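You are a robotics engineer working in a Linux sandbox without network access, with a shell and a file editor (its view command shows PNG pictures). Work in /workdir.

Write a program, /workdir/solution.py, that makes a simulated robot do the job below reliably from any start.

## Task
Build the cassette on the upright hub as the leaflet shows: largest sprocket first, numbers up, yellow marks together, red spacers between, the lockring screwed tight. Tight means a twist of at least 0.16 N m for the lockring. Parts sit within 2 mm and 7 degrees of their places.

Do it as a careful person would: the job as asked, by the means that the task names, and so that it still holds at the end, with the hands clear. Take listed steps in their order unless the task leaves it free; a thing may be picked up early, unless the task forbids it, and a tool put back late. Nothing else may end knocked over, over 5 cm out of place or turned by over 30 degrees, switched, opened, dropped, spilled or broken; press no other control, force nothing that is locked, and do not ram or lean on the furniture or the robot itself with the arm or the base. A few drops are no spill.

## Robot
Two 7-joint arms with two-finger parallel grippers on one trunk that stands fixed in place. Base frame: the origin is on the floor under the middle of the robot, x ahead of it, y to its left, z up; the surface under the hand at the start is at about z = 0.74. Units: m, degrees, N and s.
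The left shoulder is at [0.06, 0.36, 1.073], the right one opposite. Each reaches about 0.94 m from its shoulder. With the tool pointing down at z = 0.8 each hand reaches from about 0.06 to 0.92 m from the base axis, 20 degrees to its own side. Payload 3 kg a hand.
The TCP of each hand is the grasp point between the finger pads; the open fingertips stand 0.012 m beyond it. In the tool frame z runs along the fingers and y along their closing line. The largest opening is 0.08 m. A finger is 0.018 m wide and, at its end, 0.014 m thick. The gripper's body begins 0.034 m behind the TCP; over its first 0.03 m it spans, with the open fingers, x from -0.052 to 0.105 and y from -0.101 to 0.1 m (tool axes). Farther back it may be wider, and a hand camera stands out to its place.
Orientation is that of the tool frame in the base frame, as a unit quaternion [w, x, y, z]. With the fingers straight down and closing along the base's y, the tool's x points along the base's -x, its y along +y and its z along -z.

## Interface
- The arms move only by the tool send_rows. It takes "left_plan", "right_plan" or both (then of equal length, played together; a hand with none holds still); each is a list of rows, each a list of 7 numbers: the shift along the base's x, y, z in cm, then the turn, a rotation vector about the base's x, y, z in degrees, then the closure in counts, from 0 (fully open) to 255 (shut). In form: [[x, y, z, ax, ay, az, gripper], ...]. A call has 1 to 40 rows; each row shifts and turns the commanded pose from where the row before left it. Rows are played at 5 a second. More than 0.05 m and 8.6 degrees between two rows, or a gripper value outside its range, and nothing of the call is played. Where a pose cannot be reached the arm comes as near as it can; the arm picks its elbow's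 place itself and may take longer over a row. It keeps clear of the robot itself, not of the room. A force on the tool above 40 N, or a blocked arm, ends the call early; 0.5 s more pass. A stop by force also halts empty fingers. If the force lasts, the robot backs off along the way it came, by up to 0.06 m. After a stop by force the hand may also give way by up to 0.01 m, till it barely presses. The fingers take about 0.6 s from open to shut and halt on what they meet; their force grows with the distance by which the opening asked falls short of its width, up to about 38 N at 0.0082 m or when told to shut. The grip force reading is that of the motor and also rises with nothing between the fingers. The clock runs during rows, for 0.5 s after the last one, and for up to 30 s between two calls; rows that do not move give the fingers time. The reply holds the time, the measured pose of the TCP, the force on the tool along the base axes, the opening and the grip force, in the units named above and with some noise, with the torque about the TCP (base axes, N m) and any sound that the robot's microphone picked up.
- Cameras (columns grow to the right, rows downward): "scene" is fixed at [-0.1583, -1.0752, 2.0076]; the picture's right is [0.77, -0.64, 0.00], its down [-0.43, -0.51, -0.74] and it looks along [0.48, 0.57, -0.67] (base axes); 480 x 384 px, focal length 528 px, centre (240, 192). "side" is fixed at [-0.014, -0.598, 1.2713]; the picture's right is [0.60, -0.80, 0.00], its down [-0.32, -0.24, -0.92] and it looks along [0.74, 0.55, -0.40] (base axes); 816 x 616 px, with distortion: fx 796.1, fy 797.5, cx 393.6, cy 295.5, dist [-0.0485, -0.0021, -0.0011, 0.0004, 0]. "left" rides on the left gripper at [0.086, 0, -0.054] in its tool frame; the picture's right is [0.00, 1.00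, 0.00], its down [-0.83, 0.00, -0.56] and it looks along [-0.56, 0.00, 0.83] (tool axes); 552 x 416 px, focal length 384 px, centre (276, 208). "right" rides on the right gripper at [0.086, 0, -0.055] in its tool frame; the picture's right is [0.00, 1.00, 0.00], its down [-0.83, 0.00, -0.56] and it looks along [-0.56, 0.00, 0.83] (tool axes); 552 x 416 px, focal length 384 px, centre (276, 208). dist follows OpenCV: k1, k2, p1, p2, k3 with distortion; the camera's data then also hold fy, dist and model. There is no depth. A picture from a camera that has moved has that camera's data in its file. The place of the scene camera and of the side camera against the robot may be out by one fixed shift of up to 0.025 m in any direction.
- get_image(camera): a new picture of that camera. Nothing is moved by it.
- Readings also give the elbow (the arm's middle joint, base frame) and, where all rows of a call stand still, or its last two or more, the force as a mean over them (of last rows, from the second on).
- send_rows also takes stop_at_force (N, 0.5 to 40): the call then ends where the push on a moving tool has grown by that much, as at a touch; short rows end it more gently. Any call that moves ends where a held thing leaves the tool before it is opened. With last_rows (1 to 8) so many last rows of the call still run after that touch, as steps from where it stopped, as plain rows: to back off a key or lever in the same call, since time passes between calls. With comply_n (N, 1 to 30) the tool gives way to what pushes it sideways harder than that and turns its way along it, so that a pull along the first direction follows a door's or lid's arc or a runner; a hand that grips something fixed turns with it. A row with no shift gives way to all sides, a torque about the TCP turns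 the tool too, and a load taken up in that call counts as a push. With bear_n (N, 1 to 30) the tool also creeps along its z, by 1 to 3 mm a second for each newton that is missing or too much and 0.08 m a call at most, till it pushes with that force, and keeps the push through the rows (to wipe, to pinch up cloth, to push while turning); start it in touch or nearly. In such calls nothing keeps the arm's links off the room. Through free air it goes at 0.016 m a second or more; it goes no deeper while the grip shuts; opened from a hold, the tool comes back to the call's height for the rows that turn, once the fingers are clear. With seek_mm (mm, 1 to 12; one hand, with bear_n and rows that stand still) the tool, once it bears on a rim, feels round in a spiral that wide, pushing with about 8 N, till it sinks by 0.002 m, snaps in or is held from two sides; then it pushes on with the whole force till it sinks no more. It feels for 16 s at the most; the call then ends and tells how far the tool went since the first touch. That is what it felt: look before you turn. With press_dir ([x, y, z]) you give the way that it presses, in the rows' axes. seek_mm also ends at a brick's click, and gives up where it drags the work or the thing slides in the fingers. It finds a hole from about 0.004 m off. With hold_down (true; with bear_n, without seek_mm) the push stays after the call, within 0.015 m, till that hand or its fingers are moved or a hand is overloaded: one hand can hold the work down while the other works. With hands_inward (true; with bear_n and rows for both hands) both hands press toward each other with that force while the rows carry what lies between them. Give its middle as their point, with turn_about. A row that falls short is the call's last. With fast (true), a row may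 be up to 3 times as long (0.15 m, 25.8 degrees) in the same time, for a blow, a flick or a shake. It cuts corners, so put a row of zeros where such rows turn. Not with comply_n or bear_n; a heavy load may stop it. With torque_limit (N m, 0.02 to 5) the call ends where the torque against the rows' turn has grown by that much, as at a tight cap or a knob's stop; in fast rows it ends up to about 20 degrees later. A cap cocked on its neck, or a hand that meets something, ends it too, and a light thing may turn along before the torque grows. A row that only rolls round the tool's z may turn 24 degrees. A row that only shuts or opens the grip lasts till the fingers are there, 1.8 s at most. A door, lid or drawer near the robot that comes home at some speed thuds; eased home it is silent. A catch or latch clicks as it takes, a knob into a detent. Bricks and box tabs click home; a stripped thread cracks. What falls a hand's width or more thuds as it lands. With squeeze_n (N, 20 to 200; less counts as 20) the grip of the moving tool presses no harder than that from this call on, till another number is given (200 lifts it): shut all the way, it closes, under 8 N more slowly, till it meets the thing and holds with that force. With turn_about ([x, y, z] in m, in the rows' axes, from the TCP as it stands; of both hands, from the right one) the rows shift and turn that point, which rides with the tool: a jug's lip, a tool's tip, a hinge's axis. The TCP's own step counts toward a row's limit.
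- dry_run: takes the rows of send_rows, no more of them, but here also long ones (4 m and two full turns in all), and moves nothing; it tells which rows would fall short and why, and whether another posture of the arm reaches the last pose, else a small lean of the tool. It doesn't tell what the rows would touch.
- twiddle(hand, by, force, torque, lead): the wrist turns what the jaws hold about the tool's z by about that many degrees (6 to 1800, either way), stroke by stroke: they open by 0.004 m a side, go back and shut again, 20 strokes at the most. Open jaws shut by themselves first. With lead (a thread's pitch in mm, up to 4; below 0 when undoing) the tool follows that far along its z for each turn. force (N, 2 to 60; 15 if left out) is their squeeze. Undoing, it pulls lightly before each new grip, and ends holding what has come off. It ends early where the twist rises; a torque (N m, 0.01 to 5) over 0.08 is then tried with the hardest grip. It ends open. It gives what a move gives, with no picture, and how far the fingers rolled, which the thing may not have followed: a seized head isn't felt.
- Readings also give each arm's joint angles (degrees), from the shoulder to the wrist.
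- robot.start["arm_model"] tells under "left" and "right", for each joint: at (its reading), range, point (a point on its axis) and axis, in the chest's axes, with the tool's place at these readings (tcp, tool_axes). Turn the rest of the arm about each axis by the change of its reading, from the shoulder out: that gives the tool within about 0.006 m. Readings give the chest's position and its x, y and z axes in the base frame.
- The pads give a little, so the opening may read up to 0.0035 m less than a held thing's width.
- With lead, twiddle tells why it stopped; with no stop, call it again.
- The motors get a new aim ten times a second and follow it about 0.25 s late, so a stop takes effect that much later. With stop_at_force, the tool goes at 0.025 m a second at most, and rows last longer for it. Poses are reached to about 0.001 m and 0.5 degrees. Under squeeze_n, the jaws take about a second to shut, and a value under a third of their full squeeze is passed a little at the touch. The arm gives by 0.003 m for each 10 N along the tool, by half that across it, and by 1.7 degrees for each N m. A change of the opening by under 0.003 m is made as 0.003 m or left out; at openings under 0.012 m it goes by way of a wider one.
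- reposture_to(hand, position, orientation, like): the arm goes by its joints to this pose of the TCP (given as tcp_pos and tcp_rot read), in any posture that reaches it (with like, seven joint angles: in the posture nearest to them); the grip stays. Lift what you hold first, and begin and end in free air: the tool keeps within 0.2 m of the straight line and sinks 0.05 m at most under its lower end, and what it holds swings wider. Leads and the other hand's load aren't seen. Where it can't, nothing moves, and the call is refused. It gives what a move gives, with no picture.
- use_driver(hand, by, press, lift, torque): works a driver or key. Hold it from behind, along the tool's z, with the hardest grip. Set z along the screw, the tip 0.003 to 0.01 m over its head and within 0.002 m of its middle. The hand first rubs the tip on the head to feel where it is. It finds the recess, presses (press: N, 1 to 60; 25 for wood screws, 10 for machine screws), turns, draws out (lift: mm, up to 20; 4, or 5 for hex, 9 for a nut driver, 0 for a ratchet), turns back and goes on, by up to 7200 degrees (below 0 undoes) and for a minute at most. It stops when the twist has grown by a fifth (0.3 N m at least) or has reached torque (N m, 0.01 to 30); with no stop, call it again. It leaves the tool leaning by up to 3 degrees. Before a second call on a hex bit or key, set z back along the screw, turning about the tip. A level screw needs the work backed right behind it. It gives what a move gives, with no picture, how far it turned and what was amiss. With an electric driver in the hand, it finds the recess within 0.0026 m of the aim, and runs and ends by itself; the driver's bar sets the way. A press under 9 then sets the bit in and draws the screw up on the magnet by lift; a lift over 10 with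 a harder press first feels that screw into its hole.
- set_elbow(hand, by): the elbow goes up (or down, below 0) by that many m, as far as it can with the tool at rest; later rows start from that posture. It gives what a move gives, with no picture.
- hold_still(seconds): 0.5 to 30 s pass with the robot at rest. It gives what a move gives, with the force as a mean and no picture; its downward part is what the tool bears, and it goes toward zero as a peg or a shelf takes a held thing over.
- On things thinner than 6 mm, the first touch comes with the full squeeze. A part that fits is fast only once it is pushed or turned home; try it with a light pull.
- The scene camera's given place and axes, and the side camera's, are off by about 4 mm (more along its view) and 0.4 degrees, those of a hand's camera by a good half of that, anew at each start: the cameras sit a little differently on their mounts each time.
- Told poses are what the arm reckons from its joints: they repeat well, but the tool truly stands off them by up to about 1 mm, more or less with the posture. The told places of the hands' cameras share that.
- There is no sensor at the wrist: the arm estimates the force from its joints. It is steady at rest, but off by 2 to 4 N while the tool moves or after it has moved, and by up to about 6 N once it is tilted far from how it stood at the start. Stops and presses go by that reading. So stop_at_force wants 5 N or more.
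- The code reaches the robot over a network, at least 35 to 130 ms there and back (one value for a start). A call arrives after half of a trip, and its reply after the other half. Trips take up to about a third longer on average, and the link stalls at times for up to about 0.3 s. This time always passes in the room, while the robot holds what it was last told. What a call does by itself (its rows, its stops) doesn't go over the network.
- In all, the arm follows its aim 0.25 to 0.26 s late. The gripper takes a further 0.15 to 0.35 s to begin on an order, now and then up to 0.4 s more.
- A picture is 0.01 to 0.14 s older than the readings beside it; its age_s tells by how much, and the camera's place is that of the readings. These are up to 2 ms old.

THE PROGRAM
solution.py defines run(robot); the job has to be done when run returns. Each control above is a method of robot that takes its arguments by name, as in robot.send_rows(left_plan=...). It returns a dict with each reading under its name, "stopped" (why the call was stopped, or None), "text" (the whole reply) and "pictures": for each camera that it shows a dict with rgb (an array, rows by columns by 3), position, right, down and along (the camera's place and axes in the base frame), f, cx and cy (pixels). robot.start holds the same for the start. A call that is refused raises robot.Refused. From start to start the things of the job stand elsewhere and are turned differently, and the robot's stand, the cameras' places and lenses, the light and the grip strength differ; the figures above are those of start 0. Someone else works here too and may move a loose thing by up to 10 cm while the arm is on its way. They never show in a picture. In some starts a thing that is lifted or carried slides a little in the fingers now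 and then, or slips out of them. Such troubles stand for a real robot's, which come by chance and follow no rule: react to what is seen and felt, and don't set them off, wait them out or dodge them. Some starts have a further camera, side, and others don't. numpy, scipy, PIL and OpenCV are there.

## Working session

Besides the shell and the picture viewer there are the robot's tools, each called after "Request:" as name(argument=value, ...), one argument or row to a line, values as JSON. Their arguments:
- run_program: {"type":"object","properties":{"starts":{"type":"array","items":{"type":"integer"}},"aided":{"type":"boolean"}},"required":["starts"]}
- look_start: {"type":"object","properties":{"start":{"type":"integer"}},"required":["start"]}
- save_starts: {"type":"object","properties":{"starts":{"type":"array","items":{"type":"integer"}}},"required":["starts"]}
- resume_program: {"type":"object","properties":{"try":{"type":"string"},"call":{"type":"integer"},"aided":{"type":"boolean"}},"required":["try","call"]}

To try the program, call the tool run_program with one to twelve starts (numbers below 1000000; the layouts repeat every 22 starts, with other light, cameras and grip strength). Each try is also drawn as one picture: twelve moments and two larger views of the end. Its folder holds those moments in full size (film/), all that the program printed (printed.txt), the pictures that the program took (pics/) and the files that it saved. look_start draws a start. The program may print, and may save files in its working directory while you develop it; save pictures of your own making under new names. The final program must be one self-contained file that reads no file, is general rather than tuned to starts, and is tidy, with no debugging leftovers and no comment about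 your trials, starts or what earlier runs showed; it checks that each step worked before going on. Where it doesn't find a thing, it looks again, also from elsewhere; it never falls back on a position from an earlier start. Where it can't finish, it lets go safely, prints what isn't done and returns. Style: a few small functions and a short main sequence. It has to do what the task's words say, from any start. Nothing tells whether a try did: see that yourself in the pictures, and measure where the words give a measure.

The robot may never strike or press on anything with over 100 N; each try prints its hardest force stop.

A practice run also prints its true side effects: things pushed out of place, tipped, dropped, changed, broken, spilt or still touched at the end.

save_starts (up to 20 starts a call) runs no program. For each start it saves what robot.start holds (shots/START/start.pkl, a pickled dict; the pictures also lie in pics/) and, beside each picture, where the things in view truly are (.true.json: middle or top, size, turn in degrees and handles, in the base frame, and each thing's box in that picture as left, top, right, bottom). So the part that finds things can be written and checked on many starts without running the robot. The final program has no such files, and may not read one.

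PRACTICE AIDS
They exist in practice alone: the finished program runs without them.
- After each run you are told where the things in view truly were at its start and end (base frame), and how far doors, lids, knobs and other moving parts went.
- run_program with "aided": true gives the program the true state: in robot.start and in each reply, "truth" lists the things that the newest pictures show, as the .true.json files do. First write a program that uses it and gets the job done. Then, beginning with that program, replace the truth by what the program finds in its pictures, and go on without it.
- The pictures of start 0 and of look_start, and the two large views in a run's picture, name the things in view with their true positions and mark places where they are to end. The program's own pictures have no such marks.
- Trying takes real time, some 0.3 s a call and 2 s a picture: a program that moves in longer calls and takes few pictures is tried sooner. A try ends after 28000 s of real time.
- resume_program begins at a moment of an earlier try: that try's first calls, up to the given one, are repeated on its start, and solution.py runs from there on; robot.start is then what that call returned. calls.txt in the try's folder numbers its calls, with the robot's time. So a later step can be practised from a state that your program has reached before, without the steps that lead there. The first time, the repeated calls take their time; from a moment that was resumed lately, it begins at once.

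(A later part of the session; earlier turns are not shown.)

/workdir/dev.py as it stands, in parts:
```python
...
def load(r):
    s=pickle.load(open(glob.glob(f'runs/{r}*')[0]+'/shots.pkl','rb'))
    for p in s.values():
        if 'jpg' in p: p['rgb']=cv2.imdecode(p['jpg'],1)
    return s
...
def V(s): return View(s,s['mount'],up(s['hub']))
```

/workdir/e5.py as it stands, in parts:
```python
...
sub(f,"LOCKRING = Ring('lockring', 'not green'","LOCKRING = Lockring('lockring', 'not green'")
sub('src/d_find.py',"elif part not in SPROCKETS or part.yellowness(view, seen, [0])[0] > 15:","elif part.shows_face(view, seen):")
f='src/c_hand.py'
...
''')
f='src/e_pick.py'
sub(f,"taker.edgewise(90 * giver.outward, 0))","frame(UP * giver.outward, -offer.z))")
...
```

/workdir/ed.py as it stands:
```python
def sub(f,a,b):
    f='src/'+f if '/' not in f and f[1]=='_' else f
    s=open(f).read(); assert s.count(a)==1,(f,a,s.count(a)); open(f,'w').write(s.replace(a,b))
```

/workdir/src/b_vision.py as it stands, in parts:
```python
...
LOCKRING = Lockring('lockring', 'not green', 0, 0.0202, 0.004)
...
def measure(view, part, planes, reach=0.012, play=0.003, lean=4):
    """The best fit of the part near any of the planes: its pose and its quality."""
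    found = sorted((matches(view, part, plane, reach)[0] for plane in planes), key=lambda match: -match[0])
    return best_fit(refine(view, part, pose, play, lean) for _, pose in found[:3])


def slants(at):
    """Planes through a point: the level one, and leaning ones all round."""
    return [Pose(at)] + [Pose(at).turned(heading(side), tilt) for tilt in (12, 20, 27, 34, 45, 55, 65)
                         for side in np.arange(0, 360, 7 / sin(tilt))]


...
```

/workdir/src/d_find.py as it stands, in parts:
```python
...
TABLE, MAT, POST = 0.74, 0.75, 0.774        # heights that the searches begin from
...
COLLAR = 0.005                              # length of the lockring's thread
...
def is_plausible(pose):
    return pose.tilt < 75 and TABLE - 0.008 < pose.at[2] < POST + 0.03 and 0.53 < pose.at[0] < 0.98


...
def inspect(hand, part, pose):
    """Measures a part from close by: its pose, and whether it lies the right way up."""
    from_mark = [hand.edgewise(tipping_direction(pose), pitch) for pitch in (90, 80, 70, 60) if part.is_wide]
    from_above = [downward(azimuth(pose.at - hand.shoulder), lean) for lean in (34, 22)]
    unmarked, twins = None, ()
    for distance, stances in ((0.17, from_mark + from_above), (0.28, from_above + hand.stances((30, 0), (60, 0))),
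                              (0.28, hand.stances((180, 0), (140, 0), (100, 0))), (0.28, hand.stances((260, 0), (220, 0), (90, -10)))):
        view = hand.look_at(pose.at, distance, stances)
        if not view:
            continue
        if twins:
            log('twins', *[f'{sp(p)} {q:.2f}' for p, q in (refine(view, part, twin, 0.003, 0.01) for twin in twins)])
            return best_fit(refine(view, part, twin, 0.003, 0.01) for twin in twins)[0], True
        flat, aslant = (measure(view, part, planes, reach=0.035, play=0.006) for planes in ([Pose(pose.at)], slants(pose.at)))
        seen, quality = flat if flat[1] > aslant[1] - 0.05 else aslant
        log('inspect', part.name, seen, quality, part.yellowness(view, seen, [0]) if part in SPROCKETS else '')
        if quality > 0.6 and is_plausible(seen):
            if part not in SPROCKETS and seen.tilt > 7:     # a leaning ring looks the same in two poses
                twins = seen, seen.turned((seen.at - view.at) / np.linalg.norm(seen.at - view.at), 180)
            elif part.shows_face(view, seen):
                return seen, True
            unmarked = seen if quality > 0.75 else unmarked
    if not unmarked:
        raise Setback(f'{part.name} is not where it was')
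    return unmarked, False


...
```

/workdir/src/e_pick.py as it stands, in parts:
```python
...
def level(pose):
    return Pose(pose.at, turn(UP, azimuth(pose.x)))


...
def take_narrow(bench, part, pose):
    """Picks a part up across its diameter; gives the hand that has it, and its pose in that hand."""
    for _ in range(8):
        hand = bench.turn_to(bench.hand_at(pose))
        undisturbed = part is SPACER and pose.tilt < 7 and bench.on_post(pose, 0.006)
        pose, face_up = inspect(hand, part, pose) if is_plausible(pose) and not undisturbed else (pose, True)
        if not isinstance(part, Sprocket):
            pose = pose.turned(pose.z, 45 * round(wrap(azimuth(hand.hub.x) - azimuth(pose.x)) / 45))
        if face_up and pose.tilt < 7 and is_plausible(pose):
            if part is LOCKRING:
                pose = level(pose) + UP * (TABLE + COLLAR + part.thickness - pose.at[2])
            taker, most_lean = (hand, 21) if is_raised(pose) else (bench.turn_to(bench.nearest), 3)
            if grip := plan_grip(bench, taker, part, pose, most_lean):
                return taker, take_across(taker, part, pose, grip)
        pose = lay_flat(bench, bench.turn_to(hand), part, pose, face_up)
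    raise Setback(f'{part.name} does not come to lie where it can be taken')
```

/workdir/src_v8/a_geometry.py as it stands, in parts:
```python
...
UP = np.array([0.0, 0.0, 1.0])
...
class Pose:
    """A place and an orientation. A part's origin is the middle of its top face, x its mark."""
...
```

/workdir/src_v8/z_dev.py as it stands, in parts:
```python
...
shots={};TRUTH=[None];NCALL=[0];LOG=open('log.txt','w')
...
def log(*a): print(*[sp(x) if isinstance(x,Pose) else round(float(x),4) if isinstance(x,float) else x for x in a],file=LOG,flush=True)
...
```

```bash
cd /workdir && cat dev.py t_lock.py ed.py st.py lg.sh l2.sh; ls runs | tail -30
```

```text
import pickle,time,glob,json
for f in sorted(glob.glob('src/[ab]_*.py')): exec(open(f).read())
from lib0 import sheet
np.set_printoptions(suppress=True,linewidth=170)
MOUNT0={'left':np.r_[np.array([-1.2,-0.59,1.11])/1000,np.radians([-0.03,0.05,-0.2])],'right':np.r_[np.array([0.77,1.94,2.44])/1000,np.radians([0.06,0.07,0.04])]}
def load(r):
    s=pickle.load(open(glob.glob(f'runs/{r}*')[0]+'/shots.pkl','rb'))
    for p in s.values():
        if 'jpg' in p: p['rgb']=cv2.imdecode(p['jpg'],1)
    return s
def sp(p): return f"{(p.at*1000).round(2)} yaw {azimuth(p.x):.1f} tilt {p.tilt:.1f}@{azimuth(p.z):.0f}"
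S={s.teeth:s for s in SPROCKETS}
def overlay(pic,v,items,k=2):
    im=cv2.resize(pic['rgb'],None,fx=k,fy=k,interpolation=cv2.INTER_CUBIC)
    for part,pose in items:
        pts,nr,off=find_edges(v,part,pose,1.5)
        for (x,y),o in zip((v.project(pts)+.5)*k,off): cv2.circle(im,(int(x),int(y)),1,(0,255,0) if abs(o)<.6 else (255,0,255),-1)
        x,y=(v.project(pose.place([.02,0,0]))+.5)*k;cv2.circle(im,(int(x),int(y)),4,(0,0,255),1)
    return im
def up(p): return p and Pose(p[0],Rotation.from_quat(p[1]))
def V(s): return View(s,s['mount'],up(s['hub']))
from dev import *
import re,glob
def score(v,p):
    pts=p.place(np.vstack([r*heading(np.arange(0,360,2.)) for r in np.linspace(.014,.0185,6)]))
    l=v.sample('light',pts);ring=v.sample('light',p.place(circle(.028)))
    return np.percentile(l,98),np.median(l),np.median(ring)
rows=[]
for d in sorted(glob.glob('runs/04[2-9]*')+glob.glob('runs/05*')):
    try: L=open(d+'/log.txt').read();S=pickle.load(open(d+'/shots.pkl','rb'))
    except Exception: continue
    for m in list(re.finditer(r'\[(\d+)\](take|inspect) lockring \[ *([-\d.]+) +([-\d.]+) +([-\d.]+) *\] yaw \S+ tilt \S+ ([\d.]+)',L))[:2]:
        if float(m[6])<.6: continue
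        s=S[int(m[1])];s["rgb"]=cv2.imdecode(s["jpg"],1);v=V(s);at=np.array([float(m[k]) for k in(3,4,5)])/1e3
        p,q=measure(v,LOCKRING,[Pose(at)],reach=.035,play=.006)
        a,b,c=score(v,p)
        print(d[5:],m[1],m[2],'z %.1f tilt %.1f q %.2f | %.0f %.0f %.0f  %.2f'%(p.at[2]*1e3,p.tilt,q,a,b,c,(a-b)/c))
def sub(f,a,b):
    f='src/'+f if '/' not in f and f[1]=='_' else f
    s=open(f).read(); assert s.count(a)==1,(f,a,s.count(a)); open(f,'w').write(s.replace(a,b))
import re,glob,sys,collections,numpy as np
D=collections.defaultdict(list)
for f in sum([glob.glob(f'runs/{r}_*/log.txt') for r in sys.argv[1:]],[]):
    cur=''
    for l in open(f):
        l=re.sub(r'^(\[\d+\])+','',l).strip();t=f.split('/')[1]
        if l.startswith('====='): cur=re.match(r'===== (\D+\d*?) \[',l)[1]
        m=re.match(r'(SEAT|take|inspect) ([a-z]+ ?\d*) \[.*?(?:tilt \S+ -?\d+|@-?\d+) ([\d.]+)',l)
        if m: D[m[1]+' '+m[2]].append((float(m[3]),t))
        m=re.match(r'sight rel .* ([\d.]+) moved',l)
        if m: D['sight '+cur].append((float(m[1]),t))
        m=re.match(r'axle .* ([\d.]+)$',l)
        if m and 'None' not in l: D['axle'].append((float(m[1]),t))
for k in sorted(D):
    v=sorted(D[k]);print(f'{k:22}',len(v),[round(a,2) for a,_ in v[:4]],'med',round(v[len(v)//2][0],2),v[0][1])
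# compact log view
sed -n '/=====/,$p' runs/$1/log.txt | grep -v "sight rel\|MISS\|  miss \|  width\|groove\|FORCE\|ELBOW" | sed -E 's/([1-9][0-9]*\.[0-9])[0-9]+/\1/g; s/ +/ /g; s/sprocket /S/g; s/\] yaw/]/; s/ tilt / t/' | cut -c1-${2:-170}
sh lg.sh $1 ${2:-150} | grep -v "None\|SEAT.* 0.0[0-9]*$" | sed -E 's/(\[[0-9]+\]){6,}/[..]/; s/\[.lockring \[[^]]*\][^]]*\]$//; s/([0-9]{2,})\.[0-9]*/\1/g; s/ +/ /g; s/ \]/]/; s/\[ /[/' | awk '{k=$0; sub(/^(\[[0-9]+\])+/,"",k); k=substr(k,1,14); if (k!=p) print; p=k}'
045_start0
046_start10
046_start12
046_start9
047_start10
047_start12
047_start13
048_start32
048_start33
048_start34
048_start35
049_start12
049_start13
049_start14
050_start14
050_start15
050_start16
051_start14
051_start15
051_start16
052_start15
052_start16
052_start17
052_start18
053_start1
054_start1
054_start2
055_start2
055_start3
055_start5
```

```bash
cd /workdir && cat > t_lock2.py <<'E'
from dev import *
import re,glob
for d in sorted(glob.glob('runs/04[6-9]*')+glob.glob('runs/05*')):
    try: L=open(d+'/log.txt').read()
    except Exception: continue
    ms=list(re.finditer(r'\[(\d+)\](inspect) lockring \[ *([-\d.]+) +([-\d.]+) +([-\d.]+) *\] yaw \S+ tilt \S+ ([\d.]+)',L))[:6]
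    if not ms: continue
    S=pickle.load(open(d+'/shots.pkl','rb'))
    for m in ms:
        if float(m[6])<.6: continue
        s=S[int(m[1])];s["rgb"]=cv2.imdecode(s["jpg"],1);v=V(s);at=np.array([float(m[k]) for k in(3,4,5)])/1e3
        o=[]
        for lean in (4,1.5,.5):
            p,q=measure(v,LOCKRING,[Pose(at)],reach=.035,play=.006,lean=lean);o.append('%s t%.1f q%.2f'%((p.at*1e3).round(1),p.tilt,q))
        p,q=measure(v,LOCKRING,slants(at),reach=.035,play=.006)
        print(d[5:],m[1],*o,'| slant t%.1f q%.2f'%(p.tilt,q))
E
python t_lock2.py
```

```text
046_start9 337 [918.7 111.9 764.1] t0.5 q1.00 [918.7 111.9 764.1] t0.1 q1.00 [918.7 111.9 764.2] t0.0 q1.00 | slant t0.5 q1.00
046_start9 346 [918.5 112.  763.7] t1.2 q1.00 [918.5 112.  763.7] t0.2 q1.00 [918.5 112.  763.7] t0.0 q1.00 | slant t1.2 q1.00
046_start9 355 [918.4 111.9 763.6] t0.5 q1.00 [918.4 111.9 763.6] t0.1 q1.00 [918.4 111.9 763.6] t0.0 q1.00 | slant t0.5 q1.00
050_start16 180 [626.9 -21.2 741.2] t4.2 q0.72 [627.  -21.2 740.8] t0.3 q0.70 [627.  -21.2 740.8] t0.0 q0.70 | slant t49.1 q0.38
051_start15 335 [612.8  78.3 753.4] t1.2 q1.00 [612.8  78.4 753.3] t0.4 q1.00 [612.9  78.4 753.2] t0.1 q1.00 | slant t1.2 q1.00
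051_start15 344 [613.1  78.4 752.9] t0.7 q1.00 [613.1  78.4 752.9] t0.3 q1.00 [613.1  78.4 752.8] t0.0 q1.00 | slant t0.7 q1.00
051_start15 353 [613.1  78.4 753.4] t1.7 q1.00 [613.1  78.4 753.2] t0.6 q1.00 [613.1  78.4 753.1] t0.1 q1.00 | slant t1.7 q1.00
051_start15 362 [612.9  78.3 752.9] t1.5 q1.00 [612.9  78.3 752.9] t0.5 q1.00 [612.9  78.2 752.8] t0.1 q1.00 | slant t1.5 q1.00
054_start1 114 [628.4 113.3 742.6] t2.6 q0.93 [628.4 113.4 742.5] t0.1 q0.87 [628.4 113.5 742.5] t0.0 q0.87 | slant t2.6 q0.93
055_start2 83 [668.1 -38.8 745.3] t1.9 q0.98 [668.  -38.8 745.2] t0.2 q0.98 [668.  -38.8 745.2] t0.0 q0.98 | slant t1.9 q0.98
055_start2 84 [577.9 -13.1 745.7] t0.2 q0.97 [577.9 -13.1 745.7] t0.1 q0.97 [577.9 -13.1 745.7] t0.0 q0.97 | slant t0.2 q0.97
055_start3 63 [635.5  85.7 745.5] t3.7 q0.90 [635.6  85.8 745.4] t0.1 q0.93 [635.6  85.8 745.4] t0.0 q0.93 | slant t7.7 q0.93
055_start3 66 [574.2 124.2 743.8] t6.9 q0.93 [574.4 124.4 743.1] t0.2 q0.92 [574.4 124.4 743.1] t0.0 q0.90 | slant t8.8 q0.93
055_start3 67 [574.2 124.  738.1] t0.2 q0.90 [574.2 124.  738.1] t0.0 q0.90 [574.2 124.  738.1] t0.0 q0.90 | slant t6.6 q0.93
055_start3 68 [581.7 124.5 734.6] t2.3 q0.98 [581.7 124.6 734.5] t1.9 q0.97 [581.7 124.5 734.4] t0.8 q0.93 | slant t67.9 q0.95
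055_start3 69 [575.9 134.5 730.3] t1.8 q0.97 [575.9 134.5 730.3] t1.4 q0.93 [575.9 134.7 730. ] t0.5 q0.93 | slant t68.2 q0.97
055_start3 80 [574.5 123.9 744.2] t6.6 q0.97 [574.7 124.1 743.7] t0.4 q0.92 [574.7 124.1 743.7] t0.0 q0.92 | slant t8.5 q0.95
```

```bash
cd /workdir && cp -r src src_v9 && python - <<'E'
from ed import sub
sub('d_find.py',"""        flat, aslant = (measure(view, part, planes, reach=0.035, play=0.006) for planes in ([Pose(pose.at)], slants(pose.at)))
""","""        flat = measure(view, part, [Pose(pose.at)], reach=0.035, play=0.006, lean=1.5 if part is LOCKRING else 4)
        aslant = measure(view, part, slants(pose.at), reach=0.035, play=0.006)
""")
sub('d_find.py',"""            unmarked = seen if quality > 0.75 else unmarked
""","""            if quality > 0.75 and not unmarked:
                unmarked = seen
""")
sub('e_pick.py',"""        if face_up and pose.tilt < 7 and is_plausible(pose):
            if part is LOCKRING:
                pose = level(pose) + UP * (TABLE + COLLAR + part.thickness - pose.at[2])
""","""        lies_flat = pose.tilt < 7 and is_plausible(pose)
        if lies_flat and part is LOCKRING:      # its shadow makes it seem lower than it is
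            floor = MAT if pose.at[2] > MAT + 0.002 else TABLE
            pose = level(pose) + UP * (floor + COLLAR * face_up + part.thickness - pose.at[2])
        if lies_flat and face_up:
""")
E
python mk.py x5.py
```

```text
(no output)
```

Request:
run_program(
  starts=[0,3,7,11,14,19],
)

```text
start 0: the program ran to its end; ended at 1541 s after 830 calls; force stops 0; side effects: none; picture: runs/056_start0/film.png
truly, at the start (base frame, m): cassette sprocket middle [0.845, 0.318, 0.775], turned -73.0 degrees; cassette sprocket middle [0.832, 0.158, 0.775], turned -73.0 degrees; cassette sprocket middle [0.722, 0.355, 0.775], turned -93.0 degrees; cassette sprocket middle [0.714, 0.25, 0.775], turned -109.0 degrees; cassette sprocket middle [0.706, 0.138, 0.775], turned -126.0 degrees; spacer ring middle [0.624, 0.357, 0.775], turned -94.0 degrees; spacer ring middle [0.618, 0.282, 0.775], turned -94.0 degrees; spacer ring middle [0.613, 0.208, 0.775], turned -94.0 degrees; spacer ring middle [0.607, 0.133, 0.775], turned -94.0 degrees; cassette sprocket middle [0.817, -0.209, 0.775], turned -99.0 degrees; cassette sprocket middle [0.816, -0.369, 0.775], turned -97.0 degrees; cassette sprocket middle [0.686, -0.218, 0.775], turned -122.0 degrees; cassette sprocket middle [0.691, -0.358, 0.775], turned -122.0 degrees; spacer ring middle [0.595, -0.175, 0.775], turned -90.0 degrees; spacer ring middle [0.594, -0.25, 0.775], turned -90.0 degrees; spacer ring middle [0.593, -0.325, 0.775], turned -90.0 degrees
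truly, at the end (base frame, m): cassette sprocket middle [0.768, -0.015, 0.865], turned -90.0 degrees; cassette sprocket middle [0.768, -0.015, 0.878], turned -90.0 degrees; cassette sprocket middle [0.768, -0.015, 0.899], turned -89.0 degrees; cassette sprocket middle [0.768, -0.015, 0.886], turned -89.0 degrees; cassette sprocket middle [0.768, -0.015, 0.894], turned -90.0 degrees; spacer ring middle [0.768, -0.015, 0.867], turned -89.0 degrees; spacer ring middle [0.768, -0.015, 0.871], turned -89.0 degrees; spacer ring middle [0.768, -0.015, 0.876], turned -90.0 degrees; spacer ring middle [0.768, -0.015, 0.88], turned -90.0 degrees; cassette sprocket middle [0.768, -0.015, 0.874], turned -90.0 degrees; cassette sprocket middle [0.768, -0.015, 0.869], turned -89.0 degrees; cassette sprocket middle [0.768, -0.015, 0.882], turned -89.0 degrees; cassette sprocket middle [0.768, -0.015, 0.89], turned -89.0 degrees; spacer ring middle [0.768, -0.015, 0.888], turned -89.0 degrees; spacer ring middle [0.768, -0.015, 0.884], turned -90.0 degrees; spacer ring middle [0.768, -0.015, 0.892], turned -90.0 degrees

start 3: the program ran to its end; ended at 1639 s after 995 calls; force stops 0; side effects: none; picture: runs/056_start3/film.png
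truly, at the start (base frame, m): cassette sprocket middle [0.837, 0.441, 0.775], turned -69.0 degrees; cassette sprocket middle [0.835, 0.281, 0.775], turned -69.0 degrees; cassette sprocket middle [0.712, 0.47, 0.775], turned -90.0 degrees; cassette sprocket middle [0.711, 0.364, 0.775], turned -106.0 degrees; cassette sprocket middle [0.709, 0.252, 0.775], turned -122.0 degrees; spacer ring middle [0.614, 0.466, 0.775], turned -91.0 degrees; spacer ring middle [0.613, 0.391, 0.775], turned -91.0 degrees; spacer ring middle [0.612, 0.316, 0.775], turned -91.0 degrees; spacer ring middle [0.611, 0.241, 0.775], turned -91.0 degrees; cassette sprocket middle [0.848, -0.102, 0.775], turned -100.0 degrees; cassette sprocket middle [0.842, -0.262, 0.775], turned -99.0 degrees; cassette sprocket middle [0.716, -0.107, 0.775], turned -124.0 degrees; cassette sprocket middle [0.717, -0.248, 0.775], turned -124.0 degrees; spacer ring middle [0.626, -0.062, 0.775], turned -92.0 degrees; spacer ring middle [0.623, -0.136, 0.775], turned -92.0 degrees; spacer ring middle [0.62, -0.211, 0.775], turned -92.0 degrees
truly, at the end (base frame, m): cassette sprocket middle [0.769, 0.085, 0.865], turned -90.0 degrees; cassette sprocket middle [0.768, 0.085, 0.878], turned -90.0 degrees; cassette sprocket middle [0.768, 0.085, 0.899], turned -90.0 degrees; cassette sprocket middle [0.768, 0.085, 0.886], turned -90.0 degrees; cassette sprocket middle [0.768, 0.085, 0.894], turned -89.0 degrees; spacer ring middle [0.768, 0.085, 0.884], turned -89.0 degrees; spacer ring middle [0.768, 0.085, 0.888], turned -96.0 degrees; spacer ring middle [0.768, 0.085, 0.897], turned -89.0 degrees; spacer ring middle [0.768, 0.085, 0.892], turned -97.0 degrees; cassette sprocket middle [0.769, 0.085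, 0.874], turned -90.0 degrees; cassette sprocket middle [0.768, 0.085, 0.869], turned -90.0 degrees; cassette sprocket middle [0.768, 0.085, 0.882], turned -89.0 degrees; cassette sprocket middle [0.768, 0.085, 0.89], turned -91.0 degrees; spacer ring middle [0.768, 0.085, 0.88], turned -90.0 degrees; spacer ring middle [0.768, 0.085, 0.871], turned -119.0 degrees; spacer ring middle [0.768, 0.085, 0.867], turned -91.0 degrees
A part has slipped from the right hand
Trying again: the right hand did not finish its move

start 7: the program ran to its end; ended at 1513 s after 812 calls; force stops 0; side effects: none; picture: runs/056_start7/film.png
truly, at the start (base frame, m): cassette sprocket middle [0.833, 0.399, 0.775], turned -62.0 degrees; cassette sprocket middle [0.852, 0.24, 0.775], turned -61.0 degrees; cassette sprocket middle [0.705, 0.412, 0.775], turned -82.0 degrees; cassette sprocket middle [0.718, 0.307, 0.775], turned -98.0 degrees; cassette sprocket middle [0.732, 0.195, 0.775], turned -114.0 degrees; spacer ring middle [0.609, 0.394, 0.775], turned -83.0 degrees; spacer ring middle [0.618, 0.32, 0.775], turned -83.0 degrees; spacer ring middle [0.627, 0.246, 0.775], turned -83.0 degrees; spacer ring middle [0.636, 0.171, 0.775], turned -83.0 degrees; cassette sprocket middle [0.852, -0.2, 0.775], turned -101.0 degrees; cassette sprocket middle [0.844, -0.359, 0.775], turned -99.0 degrees; cassette sprocket middle [0.721, -0.203, 0.775], turned -125.0 degrees; cassette sprocket middle [0.72, -0.343, 0.775], turned -124.0 degrees; spacer ring middle [0.631, -0.156, 0.775], turned -93.0 degrees; spacer ring middle [0.627, -0.231, 0.775], turned -93.0 degrees; spacer ring middle [0.623, -0.306, 0.775], turned -93.0 degrees
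truly, at the end (base frame, m): cassette sprocket middle [0.768, -0.015, 0.865], turned -90.0 degrees; cassette sprocket middle [0.768, -0.015, 0.878], turned -91.0 degrees; cassette sprocket middle [0.768, -0.015, 0.899], turned -90.0 degrees; cassette sprocket middle [0.768, -0.015, 0.886], turned -90.0 degrees; cassette sprocket middle [0.768, -0.015, 0.894], turned -89.0 degrees; spacer ring middle [0.768, -0.015, 0.876], turned -114.0 degrees; spacer ring middle [0.768, -0.015, 0.88], turned -90.0 degrees; spacer ring middle [0.769, -0.015, 0.867], turned -69.0 degrees; spacer ring middle [0.768, -0.015, 0.871], turned -91.0 degrees; cassette sprocket middle [0.768, -0.015, 0.874], turned -90.0 degrees; cassette sprocket middle [0.768, -0.015, 0.869], turned -90.0 degrees; cassette sprocket middle [0.768, -0.015, 0.882], turned -91.0 degrees; cassette sprocket middle [0.768, -0.015, 0.89], turned -90.0 degrees; spacer ring middle [0.768, -0.015, 0.888], turned -91.0 degrees; spacer ring middle [0.768, -0.015, 0.884], turned -90.0 degrees; spacer ring middle [0.768, -0.015, 0.892], turned -90.0 degrees

start 11: the program ran to its end; ended at 1722 s after 884 calls; force stops 1, the hardest at 40 N; side effects: none; picture: runs/056_start11/film.png
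truly, at the start (base frame, m): cassette sprocket middle [0.846, 0.373, 0.775], turned -67.0 degrees; cassette sprocket middle [0.85, 0.213, 0.775], turned -67.0 degrees; cassette sprocket middle [0.721, 0.398, 0.775], turned -88.0 degrees; cassette sprocket middle [0.723, 0.292, 0.775], turned -104.0 degrees; cassette sprocket middle [0.726, 0.18, 0.775], turned -120.0 degrees; spacer ring middle [0.623, 0.39, 0.775], turned -89.0 degrees; spacer ring middle [0.625, 0.315, 0.775], turned -89.0 degrees; spacer ring middle [0.626, 0.24, 0.775], turned -89.0 degrees; spacer ring middle [0.628, 0.165, 0.775], turned -89.0 degrees; cassette sprocket middle [0.867, -0.188, 0.775], turned -99.0 degrees; cassette sprocket middle [0.865, -0.348, 0.775], turned -97.0 degrees; cassette sprocket middle [0.736, -0.196, 0.775], turned -123.0 degrees; cassette sprocket middle [0.74, -0.336, 0.775], turned -122.0 degrees; spacer ring middle [0.644, -0.153, 0.775], turned -91.0 degrees; spacer ring middle [0.643, -0.228, 0.775], turned -91.0 degrees; spacer ring middle [0.642, -0.303, 0.775], turned -91.0 degrees
truly, at the end (base frame, m): cassette sprocket middle [0.769, -0.015, 0.865], turned -90.0 degrees; cassette sprocket middle [0.768, -0.015, 0.878], turned -90.0 degrees; cassette sprocket middle [0.768, -0.015, 0.899], turned -90.0 degrees; cassette sprocket middle [0.768, -0.015, 0.886], turned -90.0 degrees; cassette sprocket middle [0.768, -0.015, 0.894], turned -90.0 degrees; spacer ring middle [0.768, -0.015, 0.88], turned -91.0 degrees; spacer ring middle [0.768, -0.015, 0.871], turned -90.0 degrees; spacer ring middle [0.768, -0.015, 0.867], turned -90.0 degrees; spacer ring middle [0.768, -0.015, 0.876], turned -90.0 degrees; cassette sprocket middle [0.768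, -0.015, 0.874], turned -90.0 degrees; cassette sprocket middle [0.768, -0.015, 0.869], turned -89.0 degrees; cassette sprocket middle [0.768, -0.015, 0.882], turned -90.0 degrees; cassette sprocket middle [0.768, -0.015, 0.89], turned -90.0 degrees; spacer ring middle [0.768, -0.015, 0.897], turned -89.0 degrees; spacer ring middle [0.768, -0.015, 0.888], turned -91.0 degrees; spacer ring middle [0.768, -0.015, 0.892], turned -90.0 degrees
A part has slipped from the right hand
Trying again: the right hand did not finish its move
A part has slipped from the right hand
Trying again: the right hand did not finish its move

start 14: the program ran to its end; ended at 1665 s after 869 calls; force stops 0; side effects: none; picture: runs/056_start14/film.png
truly, at the start (base frame, m): cassette sprocket middle [0.83, 0.384, 0.775], turned -64.0 degrees; cassette sprocket middle [0.844, 0.225, 0.775], turned -63.0 degrees; cassette sprocket middle [0.703, 0.401, 0.775], turned -84.0 degrees; cassette sprocket middle [0.712, 0.296, 0.775], turned -100.0 degrees; cassette sprocket middle [0.722, 0.184, 0.775], turned -116.0 degrees; spacer ring middle [0.605, 0.387, 0.775], turned -85.0 degrees; spacer ring middle [0.612, 0.312, 0.775], turned -85.0 degrees; spacer ring middle [0.619, 0.238, 0.775], turned -85.0 degrees; spacer ring middle [0.625, 0.163, 0.775], turned -85.0 degrees; cassette sprocket middle [0.859, -0.196, 0.775], turned -101.0 degrees; cassette sprocket middle [0.851, -0.356, 0.775], turned -99.0 degrees; cassette sprocket middle [0.728, -0.199, 0.775], turned -125.0 degrees; cassette sprocket middle [0.727, -0.339, 0.775], turned -124.0 degrees; spacer ring middle [0.638, -0.152, 0.775], turned -93.0 degrees; spacer ring middle [0.634, -0.227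, 0.775], turned -93.0 degrees; spacer ring middle [0.631, -0.302, 0.775], turned -93.0 degrees
truly, at the end (base frame, m): cassette sprocket middle [0.768, -0.015, 0.865], turned -90.0 degrees; cassette sprocket middle [0.768, -0.015, 0.878], turned -91.0 degrees; cassette sprocket middle [0.768, -0.015, 0.899], turned -90.0 degrees; cassette sprocket middle [0.768, -0.015, 0.886], turned -91.0 degrees; cassette sprocket middle [0.768, -0.015, 0.894], turned -90.0 degrees; spacer ring middle [0.768, -0.015, 0.876], turned -98.0 degrees; spacer ring middle [0.768, -0.015, 0.867], turned -89.0 degrees; spacer ring middle [0.768, -0.015, 0.88], turned -84.0 degrees; spacer ring middle [0.768, -0.015, 0.871], turned -92.0 degrees; cassette sprocket middle [0.768, -0.015, 0.874], turned -90.0 degrees; cassette sprocket middle [0.768, -0.015, 0.869], turned -89.0 degrees; cassette sprocket middle [0.768, -0.015, 0.882], turned -90.0 degrees; cassette sprocket middle [0.768, -0.015, 0.89], turned -90.0 degrees; spacer ring middle [0.768, -0.015, 0.892], turned -91.0 degrees; spacer ring middle [0.768, -0.015, 0.888], turned -85.0 degrees; spacer ring middle [0.768, -0.015, 0.897], turned -74.0 degrees

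start 19: the program ran to its end; ended at 1607 s after 834 calls; force stops 0; side effects: none; picture: runs/056_start19/film.png
truly, at the start (base frame, m): cassette sprocket middle [0.85, 0.35, 0.775], turned -75.0 degrees; cassette sprocket middle [0.831, 0.191, 0.775], turned -75.0 degrees; cassette sprocket middle [0.729, 0.392, 0.775], turned -96.0 degrees; cassette sprocket middle [0.717, 0.287, 0.775], turned -112.0 degrees; cassette sprocket middle [0.703, 0.176, 0.775], turned -128.0 degrees; spacer ring middle [0.631, 0.399, 0.775], turned -97.0 degrees; spacer ring middle [0.622, 0.324, 0.775], turned -97.0 degrees; spacer ring middle [0.614, 0.25, 0.775], turned -97.0 degrees; spacer ring middle [0.605, 0.175, 0.775], turned -97.0 degrees; cassette sprocket middle [0.86, -0.231, 0.775], turned -107.0 degrees; cassette sprocket middle [0.837, -0.389, 0.775], turned -105.0 degrees; cassette sprocket middle [0.729, -0.221, 0.775], turned -130.0 degrees; cassette sprocket middle [0.715, -0.36, 0.775], turned -130.0 degrees; spacer ring middle [0.645, -0.165, 0.775], turned -98.0 degrees; spacer ring middle [0.633, -0.24, 0.775], turned -98.0 degrees; spacer ring middle [0.622, -0.314, 0.775], turned -98.0 degrees
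truly, at the end (base frame, m): cassette sprocket middle [0.768, -0.015, 0.865], turned -91.0 degrees; cassette sprocket middle [0.768, -0.015, 0.878], turned -90.0 degrees; cassette sprocket middle [0.768, -0.015, 0.899], turned -90.0 degrees; cassette sprocket middle [0.768, -0.015, 0.886], turned -90.0 degrees; cassette sprocket middle [0.768, -0.015, 0.894], turned -91.0 degrees; spacer ring middle [0.768, -0.015, 0.867], turned -85.0 degrees; spacer ring middle [0.768, -0.015, 0.871], turned -90.0 degrees; spacer ring middle [0.768, -0.015, 0.88], turned -85.0 degrees; spacer ring middle [0.768, -0.015, 0.876], turned -90.0 degrees; cassette sprocket middle [0.768, -0.015, 0.874], turned -89.0 degrees; cassette sprocket middle [0.768, -0.015, 0.869], turned -91.0 degrees; cassette sprocket middle [0.768, -0.015, 0.882], turned -90.0 degrees; cassette sprocket middle [0.768, -0.015, 0.89], turned -91.0 degrees; spacer ring middle [0.768, -0.015, 0.888], turned -90.0 degrees; spacer ring middle [0.768, -0.015, 0.884], turned -79.0 degrees; spacer ring middle [0.768, -0.015, 0.892], turned -96.0 degrees
```

```bash
cd /workdir; for k in 0 3 7 11 14 19; do echo "=== $k"; awk '/===== lockring/{f=1} f' runs/056_start$k/log.txt | grep -v "ELBOW\|FORCE" | cut -c1-150 | grep -v "^TW.* $"; done; python st.py 056; for k in 3 11; do grep -B6 -A14 "SLIP" runs/056_start$k/log.txt | grep -v ELBOW | cut -c1-170; done
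```

```text
=== 0
===== lockring [633.96 -35.66 748.38] yaw -0.0 tilt 1.3@-109
[140]inspect lockring [634.12 -32.13 746.09] yaw 0.0 tilt 0.2@-36 0.95 
  lettering 1.3367591
grip lockring side -180 lean -0.0
[141]take lockring [635.79 -32.12 748.86] yaw -180.0 tilt 4.0@-3 0.5333
  miss [-0.19 -0.28  0.14]
  gripped 0.0395
ring [-0.56  0.91  7.05] yaw -0.2 tilt 0.3@153
[142]SEAT lockring [-0.35  0.13  5.61] yaw 0.6 tilt 1.0 7 0.87
TW 0.0024 [ 0.6  -0.29  2.5 ] the twist at the wrist rose to the torque asked for
[143]SEAT lockring [-0.32 -0.12  0.04] yaw 0.8 tilt 0.7 57 0.97
END
=== 3
===== lockring [633.6   83.56 748.36] yaw -0.0 tilt 1.8@-130
[151]inspect lockring [635.76  86.02 744.97] yaw -0.0 tilt 0.6@37 0.9167 
  lettering 0.924636
grip lockring side -180 lean -0.0
[152]take lockring [637.81  85.98 748.74] yaw 180.0 tilt 3.6@3 0.75
  miss [-0.41 -0.28 -0.24]
  gripped 0.04
ring [-0.41 -0.38  5.92] yaw 0.2 tilt 0.3@-153
[153]SEAT lockring [0.   0.45 5.34] yaw 0.1 tilt 0.2 -1 0.9
TW 0.0024 [1.43 0.07 3.2 ] the twist at the wrist rose to the torque asked for
[154]SEAT lockring [-0.49  0.1  -0.38] yaw 1.4 tilt 1.1 104 0.95
END
=== 7
===== lockring [649.15 -68.96 748.36] yaw -0.0 tilt 2.7@-123
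[145]inspect lockring [652.29 -66.   745.35] yaw -0.5 tilt 6.7@31 0.9833 
  lettering 0.83372885
grip lockring side -135 lean -3.0
   MISS right [-1.56 -1.07  0.76] 0.1361 [650.4 -67.4 806.6]
[146]take lockring [652.97 -64.88 748.78] yaw 179.4 tilt 5.0@24 0.75
  miss [0.06 0.5  0.08]
  gripped 0.0389
ring [-0.1  -0.79  7.49] yaw -0.1 tilt 0.3@49
[147]SEAT lockring [-0.3  -0.02  5.4 ] yaw -0.2 tilt 0.6 -34 0.85
TW 0.0024 [-0.26  0.62  2.5 ] the twist at the wrist rose to the torque asked for
[148]SEAT lockring [-0.51  0.05 -0.15] yaw 1.5 tilt 1.3 126 0.95
END
=== 11
===== lockring [656.17  32.85 748.53] yaw -0.0 tilt 2.8@-110
[151]inspect lockring [658.62  34.58 747.75] yaw 0.0 tilt 0.5@-89 0.8833 
  lettering 1.1987263
fallen grip [657.08  35.22 755.38] yaw 157.5 tilt 172.0@-23 hits 0 0
  miss [-0.18  0.58 -0.48]
  gripped 0.0398 0.0404
  set down [-0.35  0.54  3.08]
[152]inspect lockring [578.47 -15.43 745.03] yaw -0.0 tilt 0.1@-89 0.9667 
  lettering 1.1614995
grip lockring side -1 lean 0.0
[153]take lockring [576.61 -15.69 748.62] yaw 180.0 tilt 3.6@178 0.6833
  miss [ 0.09 -0.21 -0.12]
  gripped 0.0395
ring [ 0.68 -0.66  8.05] yaw 0.1 tilt 0.1@90
[154]SEAT lockring [-0.48  0.03  5.89] yaw 1.3 tilt 0.9 83 0.88
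TW 0.0024 [-0.68  0.97  1.9 ] the twist at the wrist rose to the torque asked for
[155]SEAT lockring [-0.29 -0.04  0.52] yaw 0.9 tilt 0.6 169 0.95
END
=== 14
===== lockring [668.59  -2.2  748.4 ] yaw -0.1 tilt 3.8@-100
[153]inspect lockring [668.19   0.48 744.11] yaw 0.0 tilt 0.2@6 0.95 
  lettering 1.0024283
fallen grip [666.56   0.48 755.52] yaw 180.0 tilt 164.0@-0 hits 0 0
  miss [-0.06 -0.08  0.18]
  gripped 0.0398 0.0404
  set down [0.42 0.48 2.99]
[154]inspect lockring [575.42  26.09 746.7 ] yaw -0.2 tilt 7.3@-70 0.9 
[155]twins [574.98  26.41 744.16] yaw -0.9 tilt 7.3@-71 0.98 [574.88  26.77 744.04] yaw 178.9 tilt 6.8@107 0.95
fallen grip [574.89  26.65 750.68] yaw -115.9 tilt 180.0@0 hits 0 0
  miss [0.21 0.05 1.52]
  gripped 0.0394 0.0404
  set down [-0.95 -1.75 -2.61]
[156]inspect lockring [624.55 -34.21 744.45] yaw -0.0 tilt 0.3@-146 0.9833 
  lettering 0.91069037
grip lockring side -180 lean -0.0
[157]take lockring [626.02 -34.22 748.48] yaw -180.0 tilt 3.2@-4 0.8667
  miss [-0.12  0.32  0.52]
  gripped 0.0398
ring [-0.26  0.61  6.35] yaw -0.1 tilt 0.2@-135
[158]SEAT lockring [-0.48 -0.08  4.78] yaw 0.2 tilt 1.5 21 0.85
TW 0.0024 [ 1.25 -0.62  2.1 ] the twist at the wrist rose to the torque asked for
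[159]SEAT lockring [-0.88 -0.31 -1.17] yaw 0.6 tilt 1.3 30 0.9
END
=== 19
===== lockring [594.5   -1.56 748.22] yaw -0.1 tilt 3.7@-82
[153]inspect lockring [596.53  -1.59 744.79] yaw -0.0 tilt 0.3@44 0.95 
  lettering 1.103603
grip lockring side -90 lean -0.0
[154]take lockring [595.94  -0.03 748.66] yaw -180.0 tilt 3.9@102 0.8667
  miss [ 0.06  0.53 -0.46]
  gripped 0.0388
ring [ 0.91 -1.13  7.06] yaw -0.1 tilt 0.1@135
   MISS right [ 1.3 -1.6 -0.1] 0.0 [769.7 -15.1 965.7]
[155]SEAT lockring [-0.27 -0.4   5.57] yaw 0.1 tilt 0.5 -140 0.93
TW 0.0024 [-0.82  0.54  0.7 ] the twist at the wrist rose to the torque asked for
[156]SEAT lockring [-0.49 -0.01 -0.1 ] yaw 1.1 tilt 1.0 146 0.98
END
SEAT lockring          12 [0.85, 0.85, 0.87, 0.88] med 0.93 056_start14
SEAT spacer            48 [0.84, 0.85, 0.86, 0.88] med 0.94 056_start19
SEAT sprocket 12       6 [0.82, 0.84, 0.89, 0.91] med 0.91 056_start19
SEAT sprocket 14       6 [0.75, 0.89, 0.89, 0.89] med 0.89 056_start19
SEAT sprocket 16       9 [0.84, 0.85, 0.86, 0.88] med 0.89 056_start19
SEAT sprocket 18       8 [0.28, 0.81, 0.81, 0.86] med 0.88 056_start19
SEAT sprocket 20       11 [0.83, 0.85, 0.85, 0.86] med 0.9 056_start14
SEAT sprocket 22       6 [0.76, 0.83, 0.84, 0.85] med 0.85 056_start14
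SEAT sprocket 24       6 [0.73, 0.82, 0.82, 0.84] med 0.84 056_start14
SEAT sprocket 26       6 [0.79, 0.84, 0.84, 0.9] med 0.9 056_start14
SEAT sprocket 28       6 [0.99, 1.0, 1.0, 1.0] med 1.0 056_start11
axle                   58 [0.83, 0.9, 0.93, 0.93] med 1.0 056_start14
inspect lockring       9 [0.88, 0.9, 0.92, 0.95] med 0.95 056_start11
inspect sprocket 12    6 [1.0, 1.0, 1.0, 1.0] med 1.0 056_start0
inspect sprocket 14    6 [1.0, 1.0, 1.0, 1.0] med 1.0 056_start0
inspect sprocket 16    13 [0.96, 0.96, 1.0, 1.0] med 1.0 056_start11
inspect sprocket 18    6 [1.0, 1.0, 1.0, 1.0] med 1.0 056_start0
inspect sprocket 20    12 [1.0, 1.0, 1.0, 1.0] med 1.0 056_start0
inspect sprocket 22    12 [0.99, 1.0, 1.0, 1.0] med 1.0 056_start0
inspect sprocket 24    12 [1.0, 1.0, 1.0, 1.0] med 1.0 056_start19
inspect sprocket 26    12 [1.0, 1.0, 1.0, 1.0] med 1.0 056_start11
inspect sprocket 28    12 [1.0, 1.0, 1.0, 1.0] med 1.0 056_start11
sight spacer           145 [0.48, 0.5, 0.5, 0.51] med 0.61 056_start14
sight sprocket 12      19 [0.48, 0.5, 0.52, 0.53] med 0.81 056_start19
sight sprocket 14      16 [0.64, 0.67, 0.68, 0.7] med 0.81 056_start14
sight sprocket 16      35 [0.72, 0.73, 0.75, 0.76] med 0.81 056_start0
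sight sprocket 18      16 [0.7, 0.71, 0.73, 0.81] med 0.84 056_start11
sight sprocket 20      21 [0.75, 0.76, 0.76, 0.78] med 0.83 056_start19
sight sprocket 22      16 [0.75, 0.76, 0.82, 0.83] med 0.87 056_start3
sight sprocket 24      13 [0.82, 0.82, 0.83, 0.84] med 0.85 056_start14
sight sprocket 26      14 [0.84, 0.84, 0.84, 0.86] med 0.88 056_start3
sight sprocket 28      17 [0.9, 0.91, 0.91, 0.92] med 0.92 056_start14
take lockring          6 [0.53, 0.68, 0.75, 0.75] med 0.75 056_start0
take spacer            48 [0.71, 0.72, 0.73, 0.73] med 0.82 056_start19
take sprocket 12       6 [1.0, 1.0, 1.0, 1.0] med 1.0 056_start0
take sprocket 14       6 [0.99, 1.0, 1.0, 1.0] med 1.0 056_start19
take sprocket 16       9 [1.0, 1.0, 1.0, 1.0] med 1.0 056_start0
take sprocket 18       6 [1.0, 1.0, 1.0, 1.0] med 1.0 056_start0
[108]inspect sprocket 16 [ 717.8  -248.39  775.51] yaw 146.4 tilt 0.5@166 1.0 [68.22]
grip sprocket 16 side -154 lean -12.0
[109]take sprocket 16 [ 718.09 -248.28  775.43] yaw 146.3 tilt 0.2@50 1.0
  miss [0.12 0.22 0.08]
  gripped 0.069
   right t=994.7 [741.1 -84.7 867.1] F[-0.5, -3.1, -2.2] w0.0182   stopped in row 7 (right hand): the held thing left the tool
SLIP [741.1 -84.7 867.1] yaw -170.6 tilt 168.0@8
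SETBACK the right hand did not finish its move
[116][117][118][119]survey missing ['sprocket 16'] ['lockring [633.6   83.56 748.36] yaw -0.0 tilt 1.8@-130']
 suspect sprocket 16 [ 738.75 -113.89  771.11] yaw 157.1 tilt 31.6@-14
[120]inspect sprocket 16 [ 738.76 -113.98  770.32] yaw 157.1 tilt 31.8@-14 1.0 [135.6]
===== sprocket 16 [ 738.76 -113.98  770.32] yaw 157.1 tilt 31.8@-14
[121]inspect sprocket 16 [ 738.48 -113.88  770.08] yaw 157.1 tilt 31.7@-14 1.0 [129.01]
fallen grip [ 738.07 -113.78  774.22] yaw -13.8 tilt 180.0@-0 hits 0 0
  miss [ 0.63 -0.02 -0.72]
  gripped 0.0692 0.0699
   right t=1112.1 [591.9 144.1 761.8] F[-1.3, -1.6, 1.3] w0.0691   stopped in row 14 (right hand): FORCE
  set down [ 0.3  -0.38 -1.8 ]
[122]inspect sprocket 16 [594.03 143.3  742.73] yaw -8.4 tilt 0.1@47 1.0 [63.74]
[103]inspect sprocket 16 [ 740.84 -337.27  775.59] yaw 147.4 tilt 0.3@-114 1.0 [124.3]
grip sprocket 16 side 5 lean 0.0
[104]take sprocket 16 [ 740.84 -337.28  775.83] yaw 147.4 tilt 0.1@139 1.0
  miss [-0.54  0.38 -0.03]
  gripped 0.0692
   right t=989.8 [ 757.7 -126.7  908.3] F[-0.9, 0.9, -1.3] w0.0   stopped in row 10 (right hand): the held thing left the tool
SLIP [ 757.7 -126.7  908.3] yaw -5.5 tilt 180.0@-0
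SETBACK the right hand did not finish its move
[110][111][112]survey missing ['sprocket 16'] ['lockring [656.08  32.88 748.56] yaw -0.1 tilt 3.4@-124']
 suspect sprocket 16 [ 755.57 -170.41  770.05] yaw 154.8 tilt 29.0@56
[113]inspect sprocket 16 [ 753.49 -170.8   768.27] yaw 154.8 tilt 28.8@56 0.961 [114.2]
===== sprocket 16 [ 753.49 -170.8   768.27] yaw 154.8 tilt 28.8@56
[114]inspect sprocket 16 [ 753.53 -170.8   768.44] yaw 154.7 tilt 28.8@56 0.9613 [125.92]
fallen grip [ 753.31 -171.12  772.87] yaw -124.3 tilt 180.0@0 hits 0 0
  miss [-0.11  0.22 -0.37]
  gripped 0.0692 0.0699
  set down [ 0.35  0.44 -5.38]
[115]inspect sprocket 16 [592.85 -35.83 741.24] yaw 100.3 tilt 0.4@-27 1.0 [101.87]
grip sprocket 16 side 5 lean 0.0
[116]take sprocket 16 [592.79 -36.1  741.6 ] yaw 100.3 tilt 0.1@73 1.0
   right t=1122.2 [593.3 -35.9 752.1] F[-1.4, 2.6, -0.7] w0.0801   stopped in row 8 (right hand): FORCE
  miss [0.51 0.2  2.  ]
  gripped 0.0689
   right t=1131.0 [632.9 -31.5 888. ] F[-0.6, -0.5, -0.3] w0.0165   stopped in row 6 (right hand): the held thing left the tool
SLIP [632.9 -31.5 888. ] yaw -55.5 tilt 179.7@-54
SETBACK the right hand did not finish its move
[122][123][124]survey missing [] ['sprocket 16 [602.58 -37.45 745.28] yaw 108.2 tilt 0.1@-38', 'lockring [656.17  32.85 748.53] yaw -0.0 tilt 2.8@-110']
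===== sprocket 16 [602.58 -37.45 745.28] yaw 108.2 tilt 0.1@-38
[125]inspect sprocket 16 [603.21 -39.12 741.49] yaw 107.6 tilt 0.5@-37 1.0 [102.84]
grip sprocket 16 side -115 lean -0.0
[126]take sprocket 16 [603.16 -38.79 741.73] yaw 107.6 tilt 0.1@-89 1.0
  miss [0.54 0.09 1.87]
   right t=1194.7 [603.6 -38.6 752.1] F[2.1, 1.9, -0.9] w0.0714   stopped in row 1 (right hand): the force on the tool passed its limit at 40 N (the readings are from aft
  gripped 0.0692
   MISS right [0.74 1.29 2.17] 0.4107 [603.9 -37.5 782.4]
[127]  sight rel [ 0.76 -1.79  5.12] yaw -0.3 tilt 0.1 32 0.84 moved [-0.26  2.41 -0.46]
[128]  sight rel [-0.39 -0.46  0.95] yaw 0.2 tilt 0.1 30 0.81 moved [ 0.21 -0.11  0.51]
```

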